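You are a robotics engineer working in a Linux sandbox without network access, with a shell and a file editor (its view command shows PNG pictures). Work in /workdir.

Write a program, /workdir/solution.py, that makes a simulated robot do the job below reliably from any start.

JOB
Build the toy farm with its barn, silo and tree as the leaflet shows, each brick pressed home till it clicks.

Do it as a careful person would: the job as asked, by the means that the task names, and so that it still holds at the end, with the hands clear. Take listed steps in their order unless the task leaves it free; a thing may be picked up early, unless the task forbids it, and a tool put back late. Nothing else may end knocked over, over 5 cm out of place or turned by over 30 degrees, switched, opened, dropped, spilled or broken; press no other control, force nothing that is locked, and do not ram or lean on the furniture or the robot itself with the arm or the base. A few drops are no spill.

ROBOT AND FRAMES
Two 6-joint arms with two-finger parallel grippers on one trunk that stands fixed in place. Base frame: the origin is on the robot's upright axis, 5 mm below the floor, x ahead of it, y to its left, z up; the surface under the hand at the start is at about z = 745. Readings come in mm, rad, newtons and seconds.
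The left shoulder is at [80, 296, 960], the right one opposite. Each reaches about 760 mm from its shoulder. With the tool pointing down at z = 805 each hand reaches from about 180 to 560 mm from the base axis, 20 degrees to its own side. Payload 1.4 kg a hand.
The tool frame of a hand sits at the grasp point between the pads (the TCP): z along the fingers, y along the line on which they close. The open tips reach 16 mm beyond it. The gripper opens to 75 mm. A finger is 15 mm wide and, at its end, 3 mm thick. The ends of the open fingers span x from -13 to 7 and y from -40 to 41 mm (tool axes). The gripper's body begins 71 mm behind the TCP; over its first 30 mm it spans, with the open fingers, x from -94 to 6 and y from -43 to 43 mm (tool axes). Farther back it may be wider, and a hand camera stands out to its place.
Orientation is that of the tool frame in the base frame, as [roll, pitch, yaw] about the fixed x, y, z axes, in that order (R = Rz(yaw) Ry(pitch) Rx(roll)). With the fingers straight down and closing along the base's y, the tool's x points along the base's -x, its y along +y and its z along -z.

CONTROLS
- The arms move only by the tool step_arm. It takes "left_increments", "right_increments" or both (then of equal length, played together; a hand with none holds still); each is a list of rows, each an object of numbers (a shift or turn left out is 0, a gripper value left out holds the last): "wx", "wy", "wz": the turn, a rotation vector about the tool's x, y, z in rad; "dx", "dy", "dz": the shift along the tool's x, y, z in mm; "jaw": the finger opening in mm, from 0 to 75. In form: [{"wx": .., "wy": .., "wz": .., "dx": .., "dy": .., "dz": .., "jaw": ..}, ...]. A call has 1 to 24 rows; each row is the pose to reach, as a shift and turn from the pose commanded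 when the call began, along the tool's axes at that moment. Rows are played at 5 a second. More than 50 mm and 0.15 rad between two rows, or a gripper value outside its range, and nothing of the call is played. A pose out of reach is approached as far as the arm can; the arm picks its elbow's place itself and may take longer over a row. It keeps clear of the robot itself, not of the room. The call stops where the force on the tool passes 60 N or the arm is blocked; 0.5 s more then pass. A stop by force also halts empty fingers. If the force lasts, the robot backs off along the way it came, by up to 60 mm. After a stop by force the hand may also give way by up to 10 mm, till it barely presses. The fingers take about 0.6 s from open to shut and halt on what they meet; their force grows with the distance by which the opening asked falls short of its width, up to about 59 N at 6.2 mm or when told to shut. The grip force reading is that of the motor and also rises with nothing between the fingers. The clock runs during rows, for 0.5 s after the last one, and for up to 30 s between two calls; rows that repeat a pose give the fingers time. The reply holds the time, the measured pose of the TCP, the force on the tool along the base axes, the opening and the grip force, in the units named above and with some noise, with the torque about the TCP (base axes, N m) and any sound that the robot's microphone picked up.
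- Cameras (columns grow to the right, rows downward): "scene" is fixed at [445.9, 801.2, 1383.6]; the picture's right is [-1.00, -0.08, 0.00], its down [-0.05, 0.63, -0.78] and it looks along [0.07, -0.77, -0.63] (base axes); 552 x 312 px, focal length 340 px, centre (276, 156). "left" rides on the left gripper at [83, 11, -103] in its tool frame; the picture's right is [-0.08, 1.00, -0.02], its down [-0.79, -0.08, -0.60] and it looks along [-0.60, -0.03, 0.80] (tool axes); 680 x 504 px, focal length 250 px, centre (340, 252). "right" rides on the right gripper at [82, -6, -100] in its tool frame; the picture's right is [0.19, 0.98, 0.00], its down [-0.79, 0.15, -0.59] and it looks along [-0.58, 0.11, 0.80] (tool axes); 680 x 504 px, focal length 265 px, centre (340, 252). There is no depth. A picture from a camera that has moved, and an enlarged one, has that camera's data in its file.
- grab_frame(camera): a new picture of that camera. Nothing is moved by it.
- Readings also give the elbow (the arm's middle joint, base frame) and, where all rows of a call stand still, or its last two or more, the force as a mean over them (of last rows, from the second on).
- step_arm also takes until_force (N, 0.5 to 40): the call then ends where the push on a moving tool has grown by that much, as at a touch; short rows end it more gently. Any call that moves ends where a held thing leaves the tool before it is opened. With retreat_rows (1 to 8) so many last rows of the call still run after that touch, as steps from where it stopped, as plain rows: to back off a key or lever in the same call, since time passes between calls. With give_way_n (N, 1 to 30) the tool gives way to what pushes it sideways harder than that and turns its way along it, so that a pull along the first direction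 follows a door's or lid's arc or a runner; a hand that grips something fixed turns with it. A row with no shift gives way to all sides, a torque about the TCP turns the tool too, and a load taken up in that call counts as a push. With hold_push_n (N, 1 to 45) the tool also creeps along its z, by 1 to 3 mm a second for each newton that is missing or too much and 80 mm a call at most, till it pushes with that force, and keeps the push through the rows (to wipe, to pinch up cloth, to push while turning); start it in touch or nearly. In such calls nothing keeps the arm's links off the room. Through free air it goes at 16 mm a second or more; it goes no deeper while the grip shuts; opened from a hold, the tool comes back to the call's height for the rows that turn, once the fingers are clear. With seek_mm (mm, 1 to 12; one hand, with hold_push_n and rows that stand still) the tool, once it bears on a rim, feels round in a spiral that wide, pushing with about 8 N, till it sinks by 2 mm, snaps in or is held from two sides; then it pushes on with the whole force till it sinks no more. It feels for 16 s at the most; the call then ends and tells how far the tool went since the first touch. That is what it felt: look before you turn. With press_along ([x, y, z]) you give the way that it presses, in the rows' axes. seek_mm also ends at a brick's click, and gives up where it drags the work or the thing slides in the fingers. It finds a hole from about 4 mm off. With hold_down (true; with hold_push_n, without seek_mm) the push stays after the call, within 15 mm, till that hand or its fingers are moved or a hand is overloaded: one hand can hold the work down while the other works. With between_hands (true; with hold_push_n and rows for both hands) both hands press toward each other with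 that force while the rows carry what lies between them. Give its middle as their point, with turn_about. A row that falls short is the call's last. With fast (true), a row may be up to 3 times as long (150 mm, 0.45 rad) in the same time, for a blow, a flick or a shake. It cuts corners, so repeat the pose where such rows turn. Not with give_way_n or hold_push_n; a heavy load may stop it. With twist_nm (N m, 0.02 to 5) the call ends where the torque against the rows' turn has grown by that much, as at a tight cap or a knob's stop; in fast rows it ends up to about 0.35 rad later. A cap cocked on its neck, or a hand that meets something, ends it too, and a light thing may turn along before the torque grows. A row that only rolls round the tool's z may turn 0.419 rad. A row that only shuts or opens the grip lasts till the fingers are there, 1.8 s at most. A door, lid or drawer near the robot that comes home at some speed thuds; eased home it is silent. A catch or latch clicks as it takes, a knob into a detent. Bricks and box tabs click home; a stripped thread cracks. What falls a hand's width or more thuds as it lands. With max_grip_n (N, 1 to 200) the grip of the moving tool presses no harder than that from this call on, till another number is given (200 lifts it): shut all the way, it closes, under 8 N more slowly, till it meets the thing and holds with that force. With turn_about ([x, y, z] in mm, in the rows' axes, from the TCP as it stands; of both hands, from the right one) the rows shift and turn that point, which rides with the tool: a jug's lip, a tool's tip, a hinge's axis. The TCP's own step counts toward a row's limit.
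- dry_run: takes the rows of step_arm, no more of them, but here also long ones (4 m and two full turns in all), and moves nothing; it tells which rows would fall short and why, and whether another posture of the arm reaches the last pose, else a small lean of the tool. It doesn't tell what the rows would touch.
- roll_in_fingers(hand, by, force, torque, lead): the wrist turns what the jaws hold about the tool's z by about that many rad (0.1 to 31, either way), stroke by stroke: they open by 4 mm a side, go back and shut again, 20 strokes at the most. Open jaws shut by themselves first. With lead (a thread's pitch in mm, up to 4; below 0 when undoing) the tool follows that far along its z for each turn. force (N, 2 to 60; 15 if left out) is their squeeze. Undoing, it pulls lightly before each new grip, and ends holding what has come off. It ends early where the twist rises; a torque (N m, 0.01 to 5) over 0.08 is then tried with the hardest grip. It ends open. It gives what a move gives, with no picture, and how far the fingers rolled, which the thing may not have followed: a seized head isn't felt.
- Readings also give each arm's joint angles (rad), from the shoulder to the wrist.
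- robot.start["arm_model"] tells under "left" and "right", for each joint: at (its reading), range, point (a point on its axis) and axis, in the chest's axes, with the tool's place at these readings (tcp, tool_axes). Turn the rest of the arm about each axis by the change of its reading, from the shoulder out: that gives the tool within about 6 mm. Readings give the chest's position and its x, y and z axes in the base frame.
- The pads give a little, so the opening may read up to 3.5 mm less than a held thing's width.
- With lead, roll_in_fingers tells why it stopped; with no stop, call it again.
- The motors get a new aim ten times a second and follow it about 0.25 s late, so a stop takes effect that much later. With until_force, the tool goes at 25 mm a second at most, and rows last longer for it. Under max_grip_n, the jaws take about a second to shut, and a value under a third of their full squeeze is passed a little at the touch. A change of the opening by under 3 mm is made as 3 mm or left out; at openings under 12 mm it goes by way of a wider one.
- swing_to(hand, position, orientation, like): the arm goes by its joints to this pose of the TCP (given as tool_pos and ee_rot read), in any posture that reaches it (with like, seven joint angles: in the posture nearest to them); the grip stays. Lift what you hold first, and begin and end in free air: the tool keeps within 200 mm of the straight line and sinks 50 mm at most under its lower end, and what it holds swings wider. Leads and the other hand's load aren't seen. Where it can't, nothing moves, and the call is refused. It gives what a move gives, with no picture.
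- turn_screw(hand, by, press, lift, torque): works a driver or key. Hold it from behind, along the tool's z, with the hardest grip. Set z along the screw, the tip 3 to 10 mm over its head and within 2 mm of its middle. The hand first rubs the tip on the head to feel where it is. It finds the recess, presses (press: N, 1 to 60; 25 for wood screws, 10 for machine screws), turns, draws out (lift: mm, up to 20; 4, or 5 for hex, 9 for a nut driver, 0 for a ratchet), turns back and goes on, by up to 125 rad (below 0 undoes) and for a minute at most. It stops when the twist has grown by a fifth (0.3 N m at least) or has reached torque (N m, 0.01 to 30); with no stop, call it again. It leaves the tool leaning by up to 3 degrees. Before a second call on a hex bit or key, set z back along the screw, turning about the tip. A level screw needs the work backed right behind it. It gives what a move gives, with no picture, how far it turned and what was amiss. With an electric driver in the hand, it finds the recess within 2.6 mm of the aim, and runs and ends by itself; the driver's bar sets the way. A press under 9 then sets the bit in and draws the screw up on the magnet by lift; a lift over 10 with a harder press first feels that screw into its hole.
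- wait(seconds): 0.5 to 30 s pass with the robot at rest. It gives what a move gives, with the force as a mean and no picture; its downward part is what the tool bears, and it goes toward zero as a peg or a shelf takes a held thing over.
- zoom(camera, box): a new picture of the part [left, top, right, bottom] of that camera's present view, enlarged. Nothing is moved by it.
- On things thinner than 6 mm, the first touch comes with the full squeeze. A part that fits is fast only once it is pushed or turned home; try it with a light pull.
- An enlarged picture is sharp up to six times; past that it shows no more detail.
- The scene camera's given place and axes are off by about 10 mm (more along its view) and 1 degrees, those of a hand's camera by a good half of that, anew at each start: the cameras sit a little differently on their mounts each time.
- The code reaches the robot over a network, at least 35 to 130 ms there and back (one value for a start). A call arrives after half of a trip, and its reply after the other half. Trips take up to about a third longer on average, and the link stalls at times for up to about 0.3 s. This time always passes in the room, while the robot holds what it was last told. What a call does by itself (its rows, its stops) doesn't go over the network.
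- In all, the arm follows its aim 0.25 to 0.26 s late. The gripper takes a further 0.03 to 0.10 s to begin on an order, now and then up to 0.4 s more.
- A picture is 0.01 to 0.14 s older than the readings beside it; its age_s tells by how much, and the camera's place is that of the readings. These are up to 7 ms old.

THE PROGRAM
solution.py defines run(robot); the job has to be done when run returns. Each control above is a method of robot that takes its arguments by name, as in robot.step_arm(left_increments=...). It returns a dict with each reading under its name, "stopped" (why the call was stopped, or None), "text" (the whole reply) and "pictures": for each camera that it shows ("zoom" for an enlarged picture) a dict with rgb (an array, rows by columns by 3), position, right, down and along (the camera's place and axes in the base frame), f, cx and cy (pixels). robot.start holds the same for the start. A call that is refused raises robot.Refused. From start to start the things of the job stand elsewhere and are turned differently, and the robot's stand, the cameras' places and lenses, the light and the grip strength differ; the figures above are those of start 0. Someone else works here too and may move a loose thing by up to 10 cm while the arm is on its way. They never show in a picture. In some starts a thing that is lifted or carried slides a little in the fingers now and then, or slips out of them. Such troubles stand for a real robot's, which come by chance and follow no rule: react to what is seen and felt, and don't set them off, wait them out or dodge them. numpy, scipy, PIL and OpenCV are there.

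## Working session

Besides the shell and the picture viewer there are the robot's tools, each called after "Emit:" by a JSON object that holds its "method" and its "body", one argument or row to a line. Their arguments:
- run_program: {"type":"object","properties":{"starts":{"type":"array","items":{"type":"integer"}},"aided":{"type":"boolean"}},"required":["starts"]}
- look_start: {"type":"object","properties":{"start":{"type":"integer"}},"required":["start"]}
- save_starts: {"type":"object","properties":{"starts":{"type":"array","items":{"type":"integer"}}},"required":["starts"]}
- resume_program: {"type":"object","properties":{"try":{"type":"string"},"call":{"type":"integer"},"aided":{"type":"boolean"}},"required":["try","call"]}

Start 0 reads:
clock: 0.0
left_tool_pos: [310.1, 240.4, 960.2]
left_ee_rot: [-3.131, 0.009, 3.13]
left_ft_force: [0.2, -0.4, -0.4]
left_ft_torque: [-0.01, -0.02, 0.02]
left_opening: 75.0
left_gripper_force: 0.0
left_joint angles: [0.197, 0.099, 0.0, 1.798, 1.234, 1.562, 0.185]
left_elbow: [105.0, 291.1, 1223.1]
right_tool_pos: [296.8, -409.4, 956.6]
right_ee_rot: [-3.128, -0.005, 3.135]
right_ft_force: [0.1, 0.8, -0.2]
right_ft_torque: [-0.03, -0.02, 0.0]
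right_opening: 75.0
right_gripper_force: 0.1
right_joint angles: [-0.365, 0.115, 0.0, 1.798, 1.229, 1.587, -0.358]
right_elbow: [106.9, -318.0, 1222.1]
chest position: [0.0, 0.0, 960.1]
chest axes: [[1.0, 0.0001, 0.0], [-0.0001, 1.0, 0.0], [0.0, 0.0, 1.0]]
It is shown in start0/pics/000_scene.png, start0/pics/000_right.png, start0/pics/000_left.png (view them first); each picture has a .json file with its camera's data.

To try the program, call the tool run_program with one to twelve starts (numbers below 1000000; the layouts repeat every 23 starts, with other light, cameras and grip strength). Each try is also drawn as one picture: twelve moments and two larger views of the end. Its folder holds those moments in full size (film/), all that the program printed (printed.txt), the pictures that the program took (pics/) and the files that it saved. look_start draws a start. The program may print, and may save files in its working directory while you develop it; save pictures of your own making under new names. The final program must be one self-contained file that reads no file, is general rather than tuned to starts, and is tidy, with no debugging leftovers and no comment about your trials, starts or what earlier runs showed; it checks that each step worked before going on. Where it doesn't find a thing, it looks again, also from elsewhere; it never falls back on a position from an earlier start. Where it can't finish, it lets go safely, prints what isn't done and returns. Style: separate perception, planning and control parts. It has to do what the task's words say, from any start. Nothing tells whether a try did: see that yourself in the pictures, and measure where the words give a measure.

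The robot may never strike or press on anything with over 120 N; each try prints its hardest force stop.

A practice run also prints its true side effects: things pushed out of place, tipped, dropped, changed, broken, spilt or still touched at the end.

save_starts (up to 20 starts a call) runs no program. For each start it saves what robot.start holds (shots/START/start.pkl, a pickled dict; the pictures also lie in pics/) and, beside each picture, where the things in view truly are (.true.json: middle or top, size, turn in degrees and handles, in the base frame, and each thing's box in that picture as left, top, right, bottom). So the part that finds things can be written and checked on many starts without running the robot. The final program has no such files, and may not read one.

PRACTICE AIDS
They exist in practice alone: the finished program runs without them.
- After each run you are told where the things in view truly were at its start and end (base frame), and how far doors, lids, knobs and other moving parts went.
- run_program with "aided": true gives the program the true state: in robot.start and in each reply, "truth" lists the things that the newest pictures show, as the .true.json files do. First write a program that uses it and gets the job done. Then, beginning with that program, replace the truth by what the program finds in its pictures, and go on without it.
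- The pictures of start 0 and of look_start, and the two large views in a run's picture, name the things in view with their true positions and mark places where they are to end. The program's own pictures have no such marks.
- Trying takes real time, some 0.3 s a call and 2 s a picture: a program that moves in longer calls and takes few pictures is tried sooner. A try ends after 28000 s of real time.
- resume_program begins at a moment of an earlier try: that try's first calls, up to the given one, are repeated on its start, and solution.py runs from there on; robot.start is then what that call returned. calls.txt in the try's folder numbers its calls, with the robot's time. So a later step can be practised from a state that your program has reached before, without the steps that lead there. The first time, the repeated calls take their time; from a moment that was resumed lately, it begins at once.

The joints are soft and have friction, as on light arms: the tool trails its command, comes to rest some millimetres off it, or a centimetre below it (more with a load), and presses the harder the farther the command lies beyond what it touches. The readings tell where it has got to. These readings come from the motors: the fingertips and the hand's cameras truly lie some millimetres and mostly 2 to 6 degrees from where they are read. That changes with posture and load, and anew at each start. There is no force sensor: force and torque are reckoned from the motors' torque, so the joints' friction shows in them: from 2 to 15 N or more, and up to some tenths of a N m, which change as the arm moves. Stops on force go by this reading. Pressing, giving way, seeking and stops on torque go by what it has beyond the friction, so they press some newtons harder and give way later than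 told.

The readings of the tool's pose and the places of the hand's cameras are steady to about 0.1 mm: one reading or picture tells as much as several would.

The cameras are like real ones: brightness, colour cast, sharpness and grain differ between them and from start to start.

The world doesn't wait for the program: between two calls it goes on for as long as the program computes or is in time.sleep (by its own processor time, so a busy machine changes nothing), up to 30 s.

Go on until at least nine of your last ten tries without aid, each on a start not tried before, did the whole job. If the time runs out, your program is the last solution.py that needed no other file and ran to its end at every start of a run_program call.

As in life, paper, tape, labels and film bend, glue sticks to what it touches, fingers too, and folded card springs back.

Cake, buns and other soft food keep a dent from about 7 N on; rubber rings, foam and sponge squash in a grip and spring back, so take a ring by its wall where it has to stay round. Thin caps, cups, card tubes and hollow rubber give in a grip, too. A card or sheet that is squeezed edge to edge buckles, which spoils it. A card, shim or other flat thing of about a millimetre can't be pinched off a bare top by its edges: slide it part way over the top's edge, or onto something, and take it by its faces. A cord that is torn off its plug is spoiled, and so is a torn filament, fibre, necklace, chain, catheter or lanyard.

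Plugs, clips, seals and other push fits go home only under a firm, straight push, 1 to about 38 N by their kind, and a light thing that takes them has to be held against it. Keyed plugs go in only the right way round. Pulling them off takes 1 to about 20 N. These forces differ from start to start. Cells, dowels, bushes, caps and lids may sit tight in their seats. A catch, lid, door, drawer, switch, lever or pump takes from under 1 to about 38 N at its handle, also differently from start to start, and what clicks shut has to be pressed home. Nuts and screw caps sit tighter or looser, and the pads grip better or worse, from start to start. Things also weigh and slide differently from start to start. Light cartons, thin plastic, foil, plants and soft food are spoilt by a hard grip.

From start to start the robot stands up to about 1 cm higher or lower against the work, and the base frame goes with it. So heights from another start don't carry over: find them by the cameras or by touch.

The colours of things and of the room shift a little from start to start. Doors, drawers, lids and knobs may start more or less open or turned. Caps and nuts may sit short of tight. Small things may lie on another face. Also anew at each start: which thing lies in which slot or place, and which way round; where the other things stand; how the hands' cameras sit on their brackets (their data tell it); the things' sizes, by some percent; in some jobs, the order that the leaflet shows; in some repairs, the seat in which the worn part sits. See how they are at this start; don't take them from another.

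```bash
cd /workdir && ls -laR . | head -50 && cat start0/pics/*.json; nproc; free -g; python3 -V
```

```text
.:
total 16
drwxr-xr-x  4 agent agent 4096 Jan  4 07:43 .
drwxr-xr-x 22 root  root  4096 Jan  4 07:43 ..
drwxr-xr-x  2 agent agent 4096 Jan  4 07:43 pics
drwxr-xr-x  3 agent agent 4096 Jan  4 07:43 start0

./pics:
total 8
drwxr-xr-x 2 agent agent 4096 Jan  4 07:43 .
drwxr-xr-x 4 agent agent 4096 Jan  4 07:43 ..

./start0:
total 12
drwxr-xr-x 3 agent agent 4096 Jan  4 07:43 .
drwxr-xr-x 4 agent agent 4096 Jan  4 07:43 ..
drwxr-xr-x 2 agent agent 4096 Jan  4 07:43 pics

./start0/pics:
total 1228
drwxr-xr-x 2 agent agent   4096 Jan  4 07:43 .
drwxr-xr-x 3 agent agent   4096 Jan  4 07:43 ..
-rw-r--r-- 1 agent agent    195 Jan  1  1970 000_left.json
-rw-r--r-- 1 agent agent 485054 Jan  1  1970 000_left.png
-rw-r--r-- 1 agent agent    197 Jan  1  1970 000_right.json
-rw-r--r-- 1 agent agent 440068 Jan  1  1970 000_right.png
-rw-r--r-- 1 agent agent    195 Jan  1  1970 000_scene.json
-rw-r--r-- 1 agent agent 304115 Jan  1  1970 000_scene.png
{"position": [226.7, 254.2, 1063.9], "right": [0.0894, 0.9959, 0.0133], "down": [0.7874, -0.0788, 0.6114], "along": [0.61, -0.0442, -0.7912], "f": 250.1, "cx": 340.0, "cy": 252.0, "age_s": 0.033}{"position": [214.7, -412.8, 1056.5], "right": [-0.1782, 0.9838, -0.019], "down": [0.7944, 0.1551, 0.5873], "along": [0.5808, 0.0895, -0.8091], "f": 264.6, "cx": 340.0, "cy": 252.0, "age_s": 0.034}{"position": [445.9, 801.2, 1383.6], "right": [-0.9965, -0.0841, 0.0], "down": [-0.0531, 0.6288, -0.7758], "along": [0.0653, -0.773, -0.631], "f": 339.7, "cx": 276.0, "cy": 156.0, "age_s": 0.031}2
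               total        used        free      shared  buff/cache   available
Mem:               3           0           3           0           0           3
Swap:              0           0           0
Python 3.13.15
```

View /workdir/start0/pics/000_scene.png

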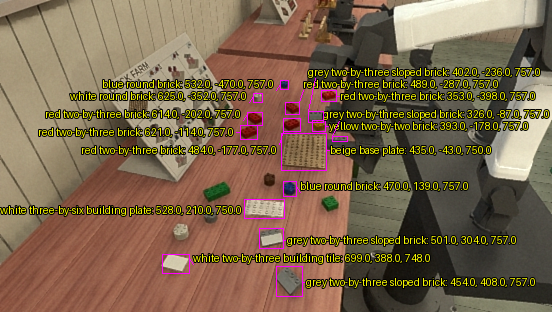

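View /workdir/start0/pics/000_right.png

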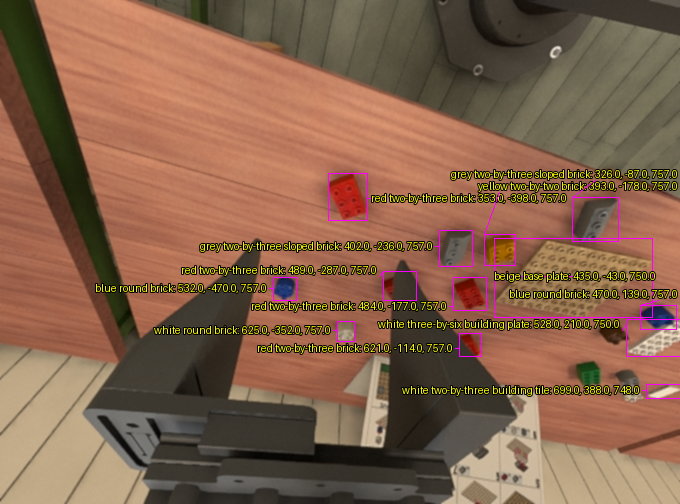

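View /workdir/start0/pics/000_left.png

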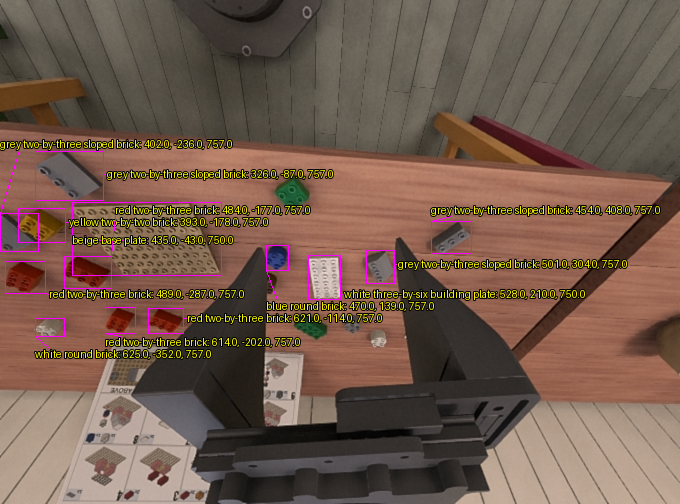

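Emit:
{"method": "save_starts", "body": {
  "starts": [0,1,2,3,4,5,6,7,8,9,10,11,12,13,14,15,16,17,18,19]
}}

```text
shots/0: start.pkl, pics/000_scene.true.json, pics/000_right.true.json, pics/000_left.true.json
shots/1: start.pkl, pics/000_scene.true.json, pics/000_right.true.json, pics/000_left.true.json
shots/2: start.pkl, pics/000_scene.true.json, pics/000_right.true.json, pics/000_left.true.json
shots/3: start.pkl, pics/000_scene.true.json, pics/000_right.true.json, pics/000_left.true.json
shots/4: start.pkl, pics/000_scene.true.json, pics/000_right.true.json, pics/000_left.true.json
shots/5: start.pkl, pics/000_scene.true.json, pics/000_right.true.json, pics/000_left.true.json
shots/6: start.pkl, pics/000_scene.true.json, pics/000_right.true.json, pics/000_left.true.json
shots/7: start.pkl, pics/000_scene.true.json, pics/000_right.true.json, pics/000_left.true.json
shots/8: start.pkl, pics/000_scene.true.json, pics/000_right.true.json, pics/000_left.true.json
shots/9: start.pkl, pics/000_scene.true.json, pics/000_right.true.json, pics/000_left.true.json
shots/10: start.pkl, pics/000_scene.true.json, pics/000_right.true.json, pics/000_left.true.json
shots/11: start.pkl, pics/000_scene.true.json, pics/000_right.true.json, pics/000_left.true.json
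shots/12: start.pkl, pics/000_scene.true.json, pics/000_right.true.json, pics/000_left.true.json
shots/13: start.pkl, pics/000_scene.true.json, pics/000_right.true.json, pics/000_left.true.json
shots/14: start.pkl, pics/000_scene.true.json, pics/000_right.true.json, pics/000_left.true.json
shots/15: start.pkl, pics/000_scene.true.json, pics/000_right.true.json, pics/000_left.true.json
shots/16: start.pkl, pics/000_scene.true.json, pics/000_right.true.json, pics/000_left.true.json
shots/17: start.pkl, pics/000_scene.true.json, pics/000_right.true.json, pics/000_left.true.json
shots/18: start.pkl, pics/000_scene.true.json, pics/000_right.true.json, pics/000_left.true.json
shots/19: start.pkl, pics/000_scene.true.json, pics/000_right.true.json, pics/000_left.true.json
```

Emit:
{"method": "look_start", "body": {
  "start": 1
}}

```text
clock: 0.0
left_tool_pos: [305.3, 380.7, 958.3]
left_ee_rot: [3.131, -0.014, -3.138]
left_ft_force: [0.5, 0.8, 1.0]
left_ft_torque: [0.01, 0.01, -0.02]
left_opening: 75.1
left_gripper_force: 0.1
left_joint angles: [-0.265, 0.12, 0.0, 1.787, 1.244, 1.585, -0.262]
left_elbow: [109.9, 314.0, 1222.0]
right_tool_pos: [258.2, -297.2, 958.1]
right_ee_rot: [3.133, 0.002, -3.14]
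right_ft_force: [0.1, -0.8, 0.2]
right_ft_torque: [0.02, 0.0, -0.01]
right_opening: 75.1
right_gripper_force: 0.1
right_joint angles: [0.005, -0.112, 0.0, 2.018, 1.234, 1.562, 0.003]
right_elbow: [50.0, -300.0, 1221.9]
chest position: [-0.1, -0.0, 959.8]
chest axes: [[1.0, 0.0, 0.0], [0.0, 1.0, 0.0], [0.0, 0.0, 1.0]]
pictures: runs/002_start1/pics/000_scene.png, runs/002_start1/pics/000_right.png, runs/002_start1/pics/000_left.png
```

```bash
cd /workdir && ls -la shots/0 shots/0/pics && cat shots/0/pics/000_scene.true.json && python3 -c "
import pickle
d=pickle.load(open('shots/0/start.pkl','rb'))
for k,v in d.items():
    if k=='pictures':
        for c,p in v.items(): print(c,{a:(b.shape if hasattr(b,'shape') else b) for a,b in p.items()})
    else: print(k,v)
"; pip list 2>/dev/null
```

```text
shots/0:
total 2532
drwxr-xr-x  3 agent agent    4096 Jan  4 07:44 .
drwxr-xr-x 22 agent agent    4096 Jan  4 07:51 ..
drwxr-xr-x  2 agent agent    4096 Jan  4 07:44 pics
-rw-r--r--  1 agent agent 2577635 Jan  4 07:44 start.pkl

shots/0/pics:
total 1196
drwxr-xr-x 2 agent agent   4096 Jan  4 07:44 .
drwxr-xr-x 3 agent agent   4096 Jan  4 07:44 ..
-rw-r--r-- 1 agent agent    195 Jan  1  1970 000_left.json
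-rw-r--r-- 1 agent agent 472266 Jan  1  1970 000_left.png
-rw-r--r-- 1 agent agent   2861 Jan  1  1970 000_left.true.json
-rw-r--r-- 1 agent agent    197 Jan  1  1970 000_right.json
-rw-r--r-- 1 agent agent 428000 Jan  1  1970 000_right.png
-rw-r--r-- 1 agent agent   2874 Jan  1  1970 000_right.true.json
-rw-r--r-- 1 agent agent    195 Jan  1  1970 000_scene.json
-rw-r--r-- 1 agent agent 283922 Jan  1  1970 000_scene.png
-rw-r--r-- 1 agent agent   2957 Jan  1  1970 000_scene.true.json
{"time_s": 0.0, "things": [{"name": "beige base plate", "centre": [435.0, -43.0, 750.0], "size": [160.0, 128.0, 11.0], "yaw": -92.0, "tilt": 0, "foot_top_z": [745.0, 755.0], "box": [281, 133, 326, 170]}, {"name": "red two-by-three brick", "centre": [489.0, -287.0, 757.0], "size": [48.0, 32.0, 23.0], "yaw": -50.0, "tilt": 0, "foot_top_z": [745.0, 768.0], "box": [285, 102, 299, 114]}, {"name": "red two-by-three brick", "centre": [353.0, -398.0, 757.0], "size": [48.0, 32.0, 23.0], "yaw": -148.0, "tilt": 0, "foot_top_z": [745.0, 768.0], "box": [321, 90, 336, 101]}, {"name": "yellow two-by-two brick", "centre": [393.0, -178.0, 757.0], "size": [32.0, 32.0, 23.0], "yaw": 121.0, "tilt": 0, "foot_top_z": [745.0, 768.0], "box": [312, 120, 325, 131]}, {"name": "red two-by-three brick", "centre": [484.0, -177.0, 757.0], "size": [48.0, 32.0, 23.0], "yaw": 43.0, "tilt": 0, "foot_top_z": [745.0, 768.0], "box": [283, 118, 300, 131]}, {"name": "red two-by-three brick", "centre": [614.0, -202.0, 757.0], "size": [48.0, 32.0, 23.0], "yaw": 136.0, "tilt": 0, "foot_top_z": [745.0, 768.0], "box": [247, 112, 262, 125]}, {"name": "white three-by-six building plate", "centre": [528.0, 210.0, 750.0], "size": [96.0, 48.0, 11.0], "yaw": 0.0, "tilt": 0, "foot_top_z": [745.0, 755.0], "box": [244, 199, 284, 218]}, {"name":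 "red two-by-three brick", "centre": [621.0, -114.0, 757.0], "size": [48.0, 32.0, 23.0], "yaw": -136.0, "tilt": 0, "foot_top_z": [745.0, 768.0], "box": [240, 125, 257, 139]}, {"name": "grey two-by-three sloped brick", "centre": [501.0, 304.0, 757.0], "size": [32.0, 48.0, 23.0], "yaw": 111.0, "tilt": 0, "foot_top_z": [745.0, 768.0], "box": [259, 228, 283, 248]}, {"name": "grey two-by-three sloped brick", "centre": [326.0, -87.0, 757.0], "size": [32.0, 48.0, 23.0], "yaw": 111.0, "tilt": 0, "foot_top_z": [745.0, 768.0], "box": [332, 136, 347, 141]}, {"name": "grey two-by-three sloped brick", "centre": [402.0, -236.0, 757.0], "size": [32.0, 48.0, 23.0], "yaw": 100.0, "tilt": 0, "foot_top_z": [745.0, 768.0], "box": [308, 111, 323, 122]}, {"name": "grey two-by-three sloped brick", "centre": [454.0, 408.0, 757.0], "size": [32.0, 48.0, 23.0], "yaw": 43.0, "tilt": 0, "foot_top_z": [745.0, 768.0], "box": [276, 266, 302, 296]}, {"name": "white two-by-three building tile", "centre": [699.0, 388.0, 748.0], "size": [48.0, 32.0, 6.0], "yaw": 171.0, "tilt": 0, "foot_top_z": [745.0, 751.0], "box": [162, 254, 189, 273]}, {"name": "blue round brick", "centre": [470.0, 139.0, 757.0], "size": [32.0, 32.0, 23.0], "yaw": 130.0, "tilt": 0, "foot_top_z": [745.0, 768.0], "box": [283, 181, 296, 196]}, {"name": "white round brick", "centre": [625.0, -352.0, 757.0], "size": [32.0, 32.0, 23.0], "yaw": -2.0, "tilt": 0, "foot_top_z": [745.0, 768.0], "box": [253, 93, 262, 102]}, {"name": "blue round brick", "centre": [532.0, -470.0, 757.0], "size": [32.0, 32.0, 23.0], "yaw": -38.0, "tilt": 0, "foot_top_z": [745.0, 768.0], "box": [280, 80, 288, 89]}]}stopped None
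text clock: 0.0
left_tool_pos: [310.1, 240.4, 960.2]
left_ee_rot: [-3.131, 0.009, 3.13]
left_ft_force: [0.2, -0.4, -0.4]
left_ft_torque: [-0.01, -0.02, 0.02]
left_opening: 75.0
left_gripper_force: 0.0
left_joint angles: [0.197, 0.099, 0.0, 1.798, 1.234, 1.562, 0.185]
left_elbow: [105.0, 291.1, 1223.1]
right_tool_pos: [296.8, -409.4, 956.6]
right_ee_rot: [-3.128, -0.005, 3.135]
right_ft_force: [0.1, 0.8, -0.2]
right_ft_torque: [-0.03, -0.02, 0.0]
right_opening: 75.0
right_gripper_force: 0.1
right_joint angles: [-0.365, 0.115, 0.0, 1.798, 1.229, 1.587, -0.358]
right_elbow: [106.9, -318.0, 1222.1]
chest position: [0.0, 0.0, 960.1]
chest axes: [[1.0, 0.0001, 0.0], [-0.0001, 1.0, 0.0], [0.0, 0.0, 1.0]]
clock 0.0
left_tool_pos [310.1, 240.4, 960.2]
left_ee_rot [-3.131, 0.009, 3.13]
left_ft_force [0.2, -0.4, -0.4]
left_ft_torque [-0.01, -0.02, 0.02]
left_opening 75.0
left_gripper_force 0.0
left_joint angles [0.197, 0.099, 0.0, 1.798, 1.234, 1.562, 0.185]
left_elbow [105.0, 291.1, 1223.1]
right_tool_pos [296.8, -409.4, 956.6]
right_ee_rot [-3.128, -0.005, 3.135]
right_ft_force [0.1, 0.8, -0.2]
right_ft_torque [-0.03, -0.02, 0.0]
right_opening 75.0
right_gripper_force 0.1
right_joint angles [-0.365, 0.115, 0.0, 1.798, 1.229, 1.587, -0.358]
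right_elbow [106.9, -318.0, 1222.1]
chest position [0.0, 0.0, 960.1]
chest axes [[1.0, 0.0001, 0.0], [-0.0001, 1.0, 0.0], [0.0, 0.0, 1.0]]
scene {'position': (3,), 'right': (3,), 'down': (3,), 'along': (3,), 'f': 339.7, 'cx': 276.0, 'cy': 156.0, 'age_s': 0.031, 'rgb': (312, 552, 3)}
right {'position': (3,), 'right': (3,), 'down': (3,), 'along': (3,), 'f': 264.6, 'cx': 340.0, 'cy': 252.0, 'age_s': 0.034, 'rgb': (504, 680, 3)}
left {'position': (3,), 'right': (3,), 'down': (3,), 'along': (3,), 'f': 250.1, 'cx': 340.0, 'cy': 252.0, 'age_s': 0.033, 'rgb': (504, 680, 3)}
arm_model {'left': {'at': [0.1967, 0.10001, 0.0, 1.79717, 1.2336, 1.56259, 0.18483], 'range': [[-2.58309, 3.01942], [-1.53589, 2.05949], [0.0, 0.0], [0.03491, 3.05433], [-1.53589, 1.53589], [0.03491, 3.10669], [-2.05949, 2.05949]], 'point': [[60.0, 300.0, -40.9], [79.6, 296.1, 0.0], [79.6, 296.1, 0.0], [105.4, 290.9, 262.7], [351.9, 241.8, 241.0], [391.4, 234.0, 167.4], [353.0, 241.3, 131.7]], 'axis': [[0.0, 0.0, -1.0], [0.1954, 0.9807, 0.0], [0.0, 0.0, 0.0], [0.1954, 0.9807, 0.0], [0.1954, 0.9807, 0.0], [0.9807, -0.1954, 0.0108], [-0.009, 0.0101, 0.9999]], 'slides': [False, False, False, False, False, False, False], 'tcp': [310.2, 240.5, 0.3], 'tool_axes': [[-0.9999, 0.0118, -0.0092], [0.0119, 0.9999, -0.01], [0.009, -0.0101, -0.9999]]}, 'right': {'at': [-0.3646, 0.11519, 0.0, 1.79717, 1.22871, 1.58598, -0.35727], 'range': [[-2.58309, 3.01942], [-1.53589, 2.05949], [0.0, 0.0], [0.03491, 3.05433], [-1.53589, 1.53589], [0.03491, 3.10669], [-2.05949, 2.05949]], 'point': [[60.0, -300.0, -40.9], [78.7, -307.1, 0.0], [78.7, -307.1, 0.0], [107.0, -317.9, 262.3], [341.5, -407.4, 236.8], [378.4, -421.5, 162.8], [341.3, -407.9, 127.5]], 'axis': [[0.0, 0.0, 1.0], [0.3566, 0.9343, 0.0], [0.0, 0.0, 0.0], [0.3566, 0.9343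, 0.0], [0.3566, 0.9343, 0.0], [-0.9343, 0.3566, -0.0006], [-0.0048, -0.0144, -0.9999]], 'slides': [False, False, False, False, False, False, False], 'tcp': [296.7, -409.5, -3.3], 'tool_axes': [[-1.0, 0.0073, 0.0047], [0.0072, 0.9999, -0.0144], [-0.0048, -0.0144, -0.9999]]}}
```

View /workdir/runs/002_start1/pics/000_scene.png

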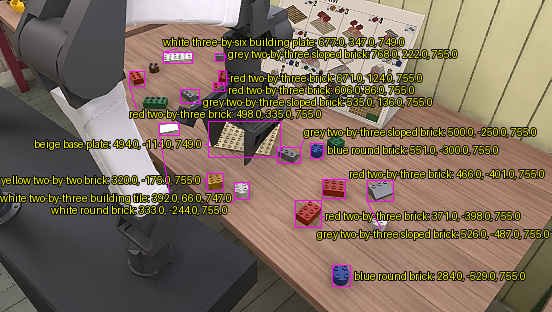

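Emit:
{"method": "save_starts", "body": {
  "starts": [20,21,22,23,24,25,26,27,28,29,30,31,32,33,34,35,36,37,38,39]
}}

```text
shots/20: start.pkl, pics/000_scene.true.json, pics/000_right.true.json, pics/000_left.true.json
shots/21: start.pkl, pics/000_scene.true.json, pics/000_right.true.json, pics/000_left.true.json
shots/22: start.pkl, pics/000_scene.true.json, pics/000_right.true.json, pics/000_left.true.json
shots/23: start.pkl, pics/000_scene.true.json, pics/000_right.true.json, pics/000_left.true.json
shots/24: start.pkl, pics/000_scene.true.json, pics/000_right.true.json, pics/000_left.true.json
shots/25: start.pkl, pics/000_scene.true.json, pics/000_right.true.json, pics/000_left.true.json
shots/26: start.pkl, pics/000_scene.true.json, pics/000_right.true.json, pics/000_left.true.json
shots/27: start.pkl, pics/000_scene.true.json, pics/000_right.true.json, pics/000_left.true.json
shots/28: start.pkl, pics/000_scene.true.json, pics/000_right.true.json, pics/000_left.true.json
shots/29: start.pkl, pics/000_scene.true.json, pics/000_right.true.json, pics/000_left.true.json
shots/30: start.pkl, pics/000_scene.true.json, pics/000_right.true.json, pics/000_left.true.json
shots/31: start.pkl, pics/000_scene.true.json, pics/000_right.true.json, pics/000_left.true.json
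shots/32: start.pkl, pics/000_scene.true.json, pics/000_right.true.json, pics/000_left.true.json
shots/33: start.pkl, pics/000_scene.true.json, pics/000_right.true.json, pics/000_left.true.json
shots/34: start.pkl, pics/000_scene.true.json, pics/000_right.true.json, pics/000_left.true.json
shots/35: start.pkl, pics/000_scene.true.json, pics/000_right.true.json, pics/000_left.true.json
shots/36: start.pkl, pics/000_scene.true.json, pics/000_right.true.json, pics/000_left.true.json
shots/37: start.pkl, pics/000_scene.true.json, pics/000_right.true.json, pics/000_left.true.json
shots/38: start.pkl, pics/000_scene.true.json, pics/000_right.true.json, pics/000_left.true.json
shots/39: start.pkl, pics/000_scene.true.json, pics/000_right.true.json, pics/000_left.true.json
```

```bash
cd /workdir && mkdir -p dev view && cat > dev/sheet.py <<'E'
import cv2,numpy as np,json,sys
for k in range(0,24,6):
    ims=[]
    for s in range(k,k+6):
        im=cv2.imread(f'shots/{s}/pics/000_scene.png'); im=cv2.resize(im,None,fx=1.6,fy=1.6,interpolation=cv2.INTER_CUBIC)
        cv2.putText(im,str(s),(5,25),0,1,(0,255,255),2); ims.append(im)
    cv2.imwrite(f'view/scene_{k}.png',np.vstack([np.hstack(ims[i:i+2]) for i in (0,2,4)]))
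E
python3 dev/sheet.py; python3 - <<'E'
import json,pickle,numpy as np
for s in range(40):
    th={}
    for c in ('scene','left','right'):
        for t in json.load(open(f'/workdir/shots/{s}/pics/000_{c}.true.json'))['things']:
            th[(t['name'],tuple(t['centre']))]=t
    d=pickle.load(open(f'/workdir/shots/{s}/start.pkl','rb'))
    print('==',s,len(th),'scene',d['pictures']['scene']['position'],d['pictures']['scene']['f'],d['pictures']['scene']['rgb'].shape,d['pictures']['left']['f'],d['pictures']['right']['f'],d['pictures']['left']['rgb'].shape)
    if s<4 or s==23:
      for k in sorted(th): t=th[k]; print('  ',t['name'],t['centre'],t['size'],t['yaw'],t['tilt'],t['foot_top_z'],[x for x in t if x not in('name','centre','size','yaw','tilt','foot_top_z','box')])
    else:
      for k in sorted(th):
        t=th[k]
        if 'base' in k[0] or t['tilt']: print('  ',t['name'],t['centre'],t['size'],t['yaw'],t['tilt'],t['foot_top_z'])
E
```

```text
== 0 16 scene [ 445.9  801.2 1383.6] 339.7 (312, 552, 3) 250.1 264.6 (504, 680, 3)
   beige base plate [435.0, -43.0, 750.0] [160.0, 128.0, 11.0] -92.0 0 [745.0, 755.0] []
   blue round brick [470.0, 139.0, 757.0] [32.0, 32.0, 23.0] 130.0 0 [745.0, 768.0] []
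   blue round brick [532.0, -470.0, 757.0] [32.0, 32.0, 23.0] -38.0 0 [745.0, 768.0] []
   grey two-by-three sloped brick [326.0, -87.0, 757.0] [32.0, 48.0, 23.0] 111.0 0 [745.0, 768.0] []
   grey two-by-three sloped brick [402.0, -236.0, 757.0] [32.0, 48.0, 23.0] 100.0 0 [745.0, 768.0] []
   grey two-by-three sloped brick [454.0, 408.0, 757.0] [32.0, 48.0, 23.0] 43.0 0 [745.0, 768.0] []
   grey two-by-three sloped brick [501.0, 304.0, 757.0] [32.0, 48.0, 23.0] 111.0 0 [745.0, 768.0] []
   red two-by-three brick [353.0, -398.0, 757.0] [48.0, 32.0, 23.0] -148.0 0 [745.0, 768.0] []
   red two-by-three brick [484.0, -177.0, 757.0] [48.0, 32.0, 23.0] 43.0 0 [745.0, 768.0] []
   red two-by-three brick [489.0, -287.0, 757.0] [48.0, 32.0, 23.0] -50.0 0 [745.0, 768.0] []
   red two-by-three brick [614.0, -202.0, 757.0] [48.0, 32.0, 23.0] 136.0 0 [745.0, 768.0] []
   red two-by-three brick [621.0, -114.0, 757.0] [48.0, 32.0, 23.0] -136.0 0 [745.0, 768.0] []
   white round brick [625.0, -352.0, 757.0] [32.0, 32.0, 23.0] -2.0 0 [745.0, 768.0] []
   white three-by-six building plate [528.0, 210.0, 750.0] [96.0, 48.0, 11.0] 0.0 0 [745.0, 755.0] []
   white two-by-three building tile [699.0, 388.0, 748.0] [48.0, 32.0, 6.0] 171.0 0 [745.0, 751.0] []
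   yellow two-by-two brick [393.0, -178.0, 757.0] [32.0, 32.0, 23.0] 121.0 0 [745.0, 768.0] []
== 1 16 scene [-127.7 -689.3 1409.7] 409.7 (312, 552, 3) 298.0 270.9 (504, 680, 3)
   beige base plate [494.0, -114.0, 749.0] [160.0, 128.0, 11.0] -65.0 0 [744.0, 754.0] []
   blue round brick [284.0, -529.0, 755.0] [32.0, 32.0, 23.0] -139.0 0 [744.0, 767.0] []
   blue round brick [551.0, -300.0, 755.0] [32.0, 32.0, 23.0] -171.0 0 [744.0, 767.0] []
   grey two-by-three sloped brick [500.0, -250.0, 755.0] [32.0, 48.0, 23.0] 3.0 0 [744.0, 767.0] []
   grey two-by-three sloped brick [526.0, -487.0, 755.0] [32.0, 48.0, 23.0] -117.0 0 [744.0, 767.0] []
   grey two-by-three sloped brick [535.0, 136.0, 755.0] [32.0, 48.0, 23.0] -8.0 0 [744.0, 767.0] []
   grey two-by-three sloped brick [768.0, 222.0, 755.0] [32.0, 48.0, 23.0] 34.0 0 [744.0, 767.0] []
   red two-by-three brick [371.0, -398.0, 755.0] [48.0, 32.0, 23.0] 178.0 0 [744.0, 767.0] []
   red two-by-three brick [466.0, -401.0, 755.0] [48.0, 32.0, 23.0] -61.0 0 [744.0, 767.0] []
   red two-by-three brick [498.0, 335.0, 755.0] [48.0, 32.0, 23.0] -112.0 0 [744.0, 767.0] []
   red two-by-three brick [606.0, 86.0, 755.0] [48.0, 32.0, 23.0] -138.0 0 [744.0, 767.0] []
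   red two-by-three brick [671.0, 124.0, 755.0] [48.0, 32.0, 23.0] -145.0 0 [744.0, 767.0] []
   white round brick [333.0, -244.0, 755.0] [32.0, 32.0, 23.0] 143.0 0 [744.0, 767.0] []
   white three-by-six building plate [677.0, 347.0, 749.0] [96.0, 48.0, 11.0] 138.0 0 [744.0, 754.0] []
   white two-by-three building tile [392.0, 66.0, 747.0] [48.0, 32.0, 6.0] -35.0 0 [744.0, 750.0] []
   yellow two-by-two brick [320.0, -175.0, 755.0] [32.0, 32.0, 23.0] -127.0 0 [744.0, 767.0] []
== 2 16 scene [ -335.7 -1011.8  2044.2] 428.6 (312, 552, 3) 262.5 279.3 (504, 680, 3)
   beige base plate [400.0, -65.0, 736.0] [160.0, 128.0, 11.0] -93.0 0 [730.0, 741.0] []
   blue round brick [305.0, -181.0, 742.0] [32.0, 32.0, 23.0] -33.0 0 [730.0, 754.0] []
   blue round brick [575.0, 14.0, 742.0] [32.0, 32.0, 23.0] 26.0 0 [730.0, 754.0] []
   grey two-by-three sloped brick [402.0, -201.0, 742.0] [32.0, 48.0, 23.0] -109.0 0 [730.0, 754.0] []
   grey two-by-three sloped brick [451.0, 62.0, 742.0] [32.0, 48.0, 23.0] -126.0 0 [730.0, 754.0] []
   grey two-by-three sloped brick [506.0, 333.0, 742.0] [32.0, 48.0, 23.0] 57.0 0 [730.0, 754.0] []
   grey two-by-three sloped brick [708.0, 336.0, 742.0] [32.0, 48.0, 23.0] 45.0 0 [730.0, 754.0] []
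   red two-by-three brick [306.0, -312.0, 742.0] [48.0, 32.0, 23.0] -19.0 0 [730.0, 754.0] []
   red two-by-three brick [366.0, 349.0, 742.0] [48.0, 32.0, 23.0] -18.0 0 [730.0, 754.0] []
   red two-by-three brick [464.0, 166.0, 742.0] [48.0, 32.0, 23.0] -11.0 0 [730.0, 754.0] []
   red two-by-three brick [500.0, -320.0, 742.0] [48.0, 32.0, 23.0] -66.0 0 [730.0, 754.0] []
   red two-by-three brick [532.0, -119.0, 742.0] [48.0, 32.0, 23.0] 120.0 0 [730.0, 754.0] []
   white round brick [386.0, 147.0, 742.0] [32.0, 32.0, 23.0] -12.0 0 [730.0, 754.0] []
   white three-by-six building plate [280.0, -79.0, 736.0] [96.0, 48.0, 11.0] -97.0 0 [730.0, 741.0] []
   white two-by-three building tile [677.0, 400.0, 733.0] [48.0, 32.0, 6.0] 119.0 0 [730.0, 737.0] []
   yellow two-by-two brick [304.0, -387.0, 742.0] [32.0, 32.0, 23.0] 93.0 0 [730.0, 754.0] []
== 3 16 scene [ -176.6 -1194.1  1759.6] 428.6 (312, 552, 3) 277.2 300.7 (504, 680, 3)
   beige base plate [585.0, -13.0, 747.0] [160.0, 128.0, 11.0] -3.0 0 [742.0, 752.0] []
   blue round brick [359.0, 40.0, 753.0] [32.0, 32.0, 23.0] -86.0 0 [742.0, 765.0] []
   blue round brick [435.0, 107.0, 753.0] [32.0, 32.0, 23.0] -69.0 0 [742.0, 765.0] []
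   grey two-by-three sloped brick [350.0, 114.0, 753.0] [32.0, 48.0, 23.0] 11.0 0 [742.0, 765.0] []
   grey two-by-three sloped brick [391.0, 420.0, 753.0] [32.0, 48.0, 23.0] -97.0 0 [742.0, 765.0] []
   grey two-by-three sloped brick [426.0, -120.0, 753.0] [32.0, 48.0, 23.0] -5.0 0 [742.0, 765.0] []
   grey two-by-three sloped brick [426.0, 168.0, 753.0] [32.0, 48.0, 23.0] -44.0 0 [742.0, 765.0] []
   red two-by-three brick [342.0, 193.0, 753.0] [48.0, 32.0, 23.0] -27.0 0 [742.0, 765.0] []
   red two-by-three brick [355.0, -239.0, 753.0] [48.0, 32.0, 23.0] -96.0 0 [742.0, 765.0] []
   red two-by-three brick [545.0, -305.0, 753.0] [48.0, 32.0, 23.0] -59.0 0 [742.0, 765.0] []
   red two-by-three brick [555.0, 470.0, 753.0] [48.0, 32.0, 23.0] 172.0 0 [742.0, 765.0] []
   red two-by-three brick [588.0, -193.0, 753.0] [48.0, 32.0, 23.0] -45.0 0 [742.0, 765.0] []
   white round brick [686.0, 311.0, 753.0] [32.0, 32.0, 23.0] -135.0 0 [742.0, 765.0] []
   white three-by-six building plate [304.0, 420.0, 747.0] [96.0, 48.0, 11.0] 97.0 0 [742.0, 752.0] []
   white two-by-three building tile [411.0, 281.0, 745.0] [48.0, 32.0, 6.0] -3.0 0 [742.0, 748.0] []
   yellow two-by-two brick [531.0, 123.0, 753.0] [32.0, 32.0, 23.0] -137.0 0 [742.0, 765.0] []
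== 4 16 scene [  259.8 -1036.9  1644.3] 428.6 (312, 552, 3) 264.5 276.2 (504, 680, 3)
   beige base plate [462.0, 62.0, 742.0] [160.0, 128.0, 11.0] -109.0 0 [737.0, 747.0]
== 5 16 scene [  61.6  404.9 1713.1] 428.6 (312, 552, 3) 312.6 302.0 (504, 680, 3)
   beige base plate [475.0, -15.0, 755.0] [160.0, 128.0, 11.0] -157.0 0 [749.0, 760.0]
== 6 16 scene [ 476.4 -801.2 1185.6] 418.2 (312, 552, 3) 274.9 310.7 (504, 680, 3)
   beige base plate [427.0, 116.0, 750.0] [160.0, 128.0, 11.0] -79.0 0 [745.0, 756.0]
== 7 16 scene [ 205.7 -499.7 1663.1] 283.6 (312, 552, 3) 280.5 303.5 (504, 680, 3)
   beige base plate [488.0, 81.0, 751.0] [160.0, 128.0, 11.0] -80.0 0 [746.0, 756.0]
== 8 16 scene [  38.8 -713.4 1889.8] 388.0 (312, 552, 3) 294.5 267.1 (504, 680, 3)
   beige base plate [422.0, 71.0, 744.0] [160.0, 128.0, 11.0] -61.0 0 [739.0, 750.0]
== 9 16 scene [ 150.3 -443.  1675.8] 308.1 (312, 552, 3) 302.9 270.9 (504, 680, 3)
   beige base plate [520.0, 88.0, 751.0] [160.0, 128.0, 11.0] -160.0 0 [746.0, 757.0]
== 10 16 scene [ 156.  -383.6 1701.6] 309.7 (312, 552, 3) 300.5 275.9 (504, 680, 3)
   beige base plate [470.0, 88.0, 748.0] [160.0, 128.0, 11.0] -173.0 0 [743.0, 754.0]
== 11 16 scene [  52.5 -545.4 1961.8] 428.6 (312, 552, 3) 281.4 263.0 (504, 680, 3)
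   beige base plate [444.0, 62.0, 740.0] [160.0, 128.0, 11.0] 20.0 0 [735.0, 745.0]
== 12 16 scene [-617.  1173.6 1751. ] 428.6 (312, 552, 3) 256.8 279.5 (504, 680, 3)
   beige base plate [391.0, -2.0, 741.0] [160.0, 128.0, 11.0] 18.0 0 [736.0, 746.0]
== 13 16 scene [-328.9 -793.3 2187.1] 428.6 (312, 552, 3) 277.9 293.3 (504, 680, 3)
   beige base plate [517.0, 16.0, 748.0] [160.0, 128.0, 11.0] -5.0 0 [743.0, 754.0]
== 14 16 scene [ 230.7   87.4 1827.8] 365.0 (312, 552, 3) 304.6 270.1 (504, 680, 3)
   beige base plate [405.0, -33.0, 744.0] [160.0, 128.0, 11.0] -159.0 0 [739.0, 749.0]
== 15 16 scene [ 208.1  691.8 1632.8] 335.2 (312, 552, 3) 280.1 267.4 (504, 680, 3)
   beige base plate [533.0, 53.0, 753.0] [160.0, 128.0, 11.0] 174.0 0 [748.0, 759.0]
== 16 16 scene [ 292.3  700.7 1471.9] 354.9 (312, 552, 3) 289.6 279.1 (504, 680, 3)
   beige base plate [506.0, -135.0, 747.0] [160.0, 128.0, 11.0] -102.0 0 [741.0, 752.0]
== 17 16 scene [ -55.7 -900.1 2235.8] 428.6 (312, 552, 3) 253.9 314.0 (504, 680, 3)
   beige base plate [542.0, 104.0, 748.0] [160.0, 128.0, 11.0] -72.0 0 [742.0, 753.0]
== 18 16 scene [ 213.3  756.7 1566.6] 384.2 (312, 552, 3) 290.3 264.5 (504, 680, 3)
   beige base plate [412.0, 127.0, 738.0] [160.0, 128.0, 11.0] 17.0 0 [732.0, 743.0]
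== 19 16 scene [ -81.1 -572.1 1984.3] 428.6 (312, 552, 3) 269.5 259.5 (504, 680, 3)
   beige base plate [418.0, 108.0, 749.0] [160.0, 128.0, 11.0] -94.0 0 [744.0, 755.0]
== 20 16 scene [  70.5 -328.1 1723.4] 376.4 (312, 552, 3) 288.6 259.6 (504, 680, 3)
   beige base plate [454.0, 151.0, 749.0] [160.0, 128.0, 11.0] 9.0 0 [744.0, 754.0]
== 21 16 scene [ 112.9  684.3 1985.1] 428.6 (312, 552, 3) 310.8 268.9 (504, 680, 3)
   beige base plate [409.0, -100.0, 745.0] [160.0, 128.0, 11.0] 124.0 0 [740.0, 750.0]
== 22 16 scene [ -37.9 1081.5 2227.3] 428.6 (312, 552, 3) 263.5 269.9 (504, 680, 3)
   beige base plate [545.0, 112.0, 752.0] [160.0, 128.0, 11.0] -11.0 0 [747.0, 757.0]
== 23 16 scene [  88.3  676.4 1944.7] 428.6 (312, 552, 3) 287.7 284.5 (504, 680, 3)
   beige base plate [435.0, -43.0, 750.0] [160.0, 128.0, 11.0] -92.0 0 [745.0, 755.0] []
   blue round brick [470.0, 139.0, 757.0] [32.0, 32.0, 23.0] 130.0 0 [745.0, 768.0] []
   blue round brick [532.0, -470.0, 757.0] [32.0, 32.0, 23.0] -38.0 0 [745.0, 768.0] []
   grey two-by-three sloped brick [326.0, -87.0, 757.0] [32.0, 48.0, 23.0] 111.0 0 [745.0, 768.0] []
   grey two-by-three sloped brick [402.0, -236.0, 757.0] [32.0, 48.0, 23.0] 100.0 0 [745.0, 768.0] []
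   grey two-by-three sloped brick [454.0, 408.0, 757.0] [32.0, 48.0, 23.0] 43.0 0 [745.0, 768.0] []
   grey two-by-three sloped brick [501.0, 304.0, 757.0] [32.0, 48.0, 23.0] 111.0 0 [745.0, 768.0] []
   red two-by-three brick [353.0, -398.0, 757.0] [48.0, 32.0, 23.0] -148.0 0 [745.0, 768.0] []
   red two-by-three brick [484.0, -177.0, 757.0] [48.0, 32.0, 23.0] 43.0 0 [745.0, 768.0] []
   red two-by-three brick [489.0, -287.0, 757.0] [48.0, 32.0, 23.0] -50.0 0 [745.0, 768.0] []
   red two-by-three brick [614.0, -202.0, 757.0] [48.0, 32.0, 23.0] 136.0 0 [745.0, 768.0] []
   red two-by-three brick [621.0, -114.0, 757.0] [48.0, 32.0, 23.0] -136.0 0 [745.0, 768.0] []
   white round brick [625.0, -352.0, 757.0] [32.0, 32.0, 23.0] -2.0 0 [745.0, 768.0] []
   white three-by-six building plate [528.0, 210.0, 750.0] [96.0, 48.0, 11.0] 0.0 0 [745.0, 755.0] []
   white two-by-three building tile [699.0, 388.0, 748.0] [48.0, 32.0, 6.0] 171.0 0 [745.0, 751.0] []
   yellow two-by-two brick [393.0, -178.0, 757.0] [32.0, 32.0, 23.0] 121.0 0 [745.0, 768.0] []
== 24 16 scene [ -13.9  621.4 1948.5] 428.6 (312, 552, 3) 289.6 273.5 (504, 680, 3)
   beige base plate [494.0, -114.0, 749.0] [160.0, 128.0, 11.0] -65.0 0 [744.0, 754.0]
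== 25 16 scene [ 170.7 -471.9 1663.2] 273.1 (312, 552, 3) 295.8 307.5 (504, 680, 3)
   beige base plate [400.0, -65.0, 736.0] [160.0, 128.0, 11.0] -93.0 0 [730.0, 741.0]
== 26 16 scene [ 121.3  208.4 2120.9] 428.6 (312, 552, 3) 249.7 302.5 (504, 680, 3)
   beige base plate [585.0, -14.0, 747.0] [160.0, 128.0, 11.0] -3.0 0 [742.0, 752.0]
== 27 16 scene [  79.7  797.6 1457.4] 386.5 (312, 552, 3) 297.6 249.6 (504, 680, 3)
   beige base plate [462.0, 62.0, 742.0] [160.0, 128.0, 11.0] -109.0 0 [737.0, 747.0]
== 28 16 scene [  61.   694.8 1968.7] 406.9 (312, 552, 3) 310.0 284.4 (504, 680, 3)
   beige base plate [475.0, -15.0, 755.0] [160.0, 128.0, 11.0] -157.0 0 [749.0, 760.0]
== 29 16 scene [ 266.6 -422.5 1712.5] 398.3 (312, 552, 3) 268.1 302.7 (504, 680, 3)
   beige base plate [427.0, 116.0, 750.0] [160.0, 128.0, 11.0] -79.0 0 [745.0, 756.0]
== 30 16 scene [-112.6 1092.4 2264.9] 428.6 (312, 552, 3) 308.1 253.9 (504, 680, 3)
   beige base plate [488.0, 81.0, 751.0] [160.0, 128.0, 11.0] -80.0 0 [746.0, 756.0]
== 31 16 scene [ 225.3  240.2 1833. ] 324.6 (312, 552, 3) 253.1 284.8 (504, 680, 3)
   beige base plate [422.0, 71.0, 744.0] [160.0, 128.0, 11.0] -61.0 0 [739.0, 750.0]
== 32 16 scene [ 223.2 -492.2 1658.8] 304.4 (312, 552, 3) 309.5 265.9 (504, 680, 3)
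   beige base plate [520.0, 88.0, 751.0] [160.0, 128.0, 11.0] -160.0 0 [746.0, 757.0]
== 33 16 scene [ 188.9 -435.4 1713.8] 361.6 (312, 552, 3) 297.6 312.3 (504, 680, 3)
   beige base plate [470.0, 88.0, 748.0] [160.0, 128.0, 11.0] -173.0 0 [743.0, 754.0]
== 34 16 scene [  52.4 -618.9 1911.2] 428.6 (312, 552, 3) 275.0 304.3 (504, 680, 3)
   beige base plate [444.0, 62.0, 740.0] [160.0, 128.0, 11.0] 20.0 0 [735.0, 745.0]
== 35 16 scene [ -60.6  760.7 1411.4] 347.5 (312, 552, 3) 255.3 301.5 (504, 680, 3)
   beige base plate [391.0, -2.0, 741.0] [160.0, 128.0, 11.0] 18.0 0 [736.0, 746.0]
== 36 16 scene [  64.4 1375.1 1959.5] 428.6 (312, 552, 3) 316.2 272.7 (504, 680, 3)
   beige base plate [517.0, 16.0, 748.0] [160.0, 128.0, 11.0] -5.0 0 [743.0, 754.0]
== 37 16 scene [ 235.   440.6 1688.5] 377.9 (312, 552, 3) 280.4 263.9 (504, 680, 3)
   beige base plate [405.0, -33.0, 744.0] [160.0, 128.0, 11.0] -159.0 0 [739.0, 749.0]
== 38 16 scene [ -68.7  692.5 1459.3] 428.6 (312, 552, 3) 261.0 249.3 (504, 680, 3)
   beige base plate [533.0, 53.0, 753.0] [160.0, 128.0, 11.0] 174.0 0 [748.0, 759.0]
== 39 16 scene [-620.7 -908.  2080.5] 428.6 (312, 552, 3) 282.7 306.0 (504, 680, 3)
   beige base plate [506.0, -135.0, 747.0] [160.0, 128.0, 11.0] -102.0 0 [741.0, 752.0]
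```

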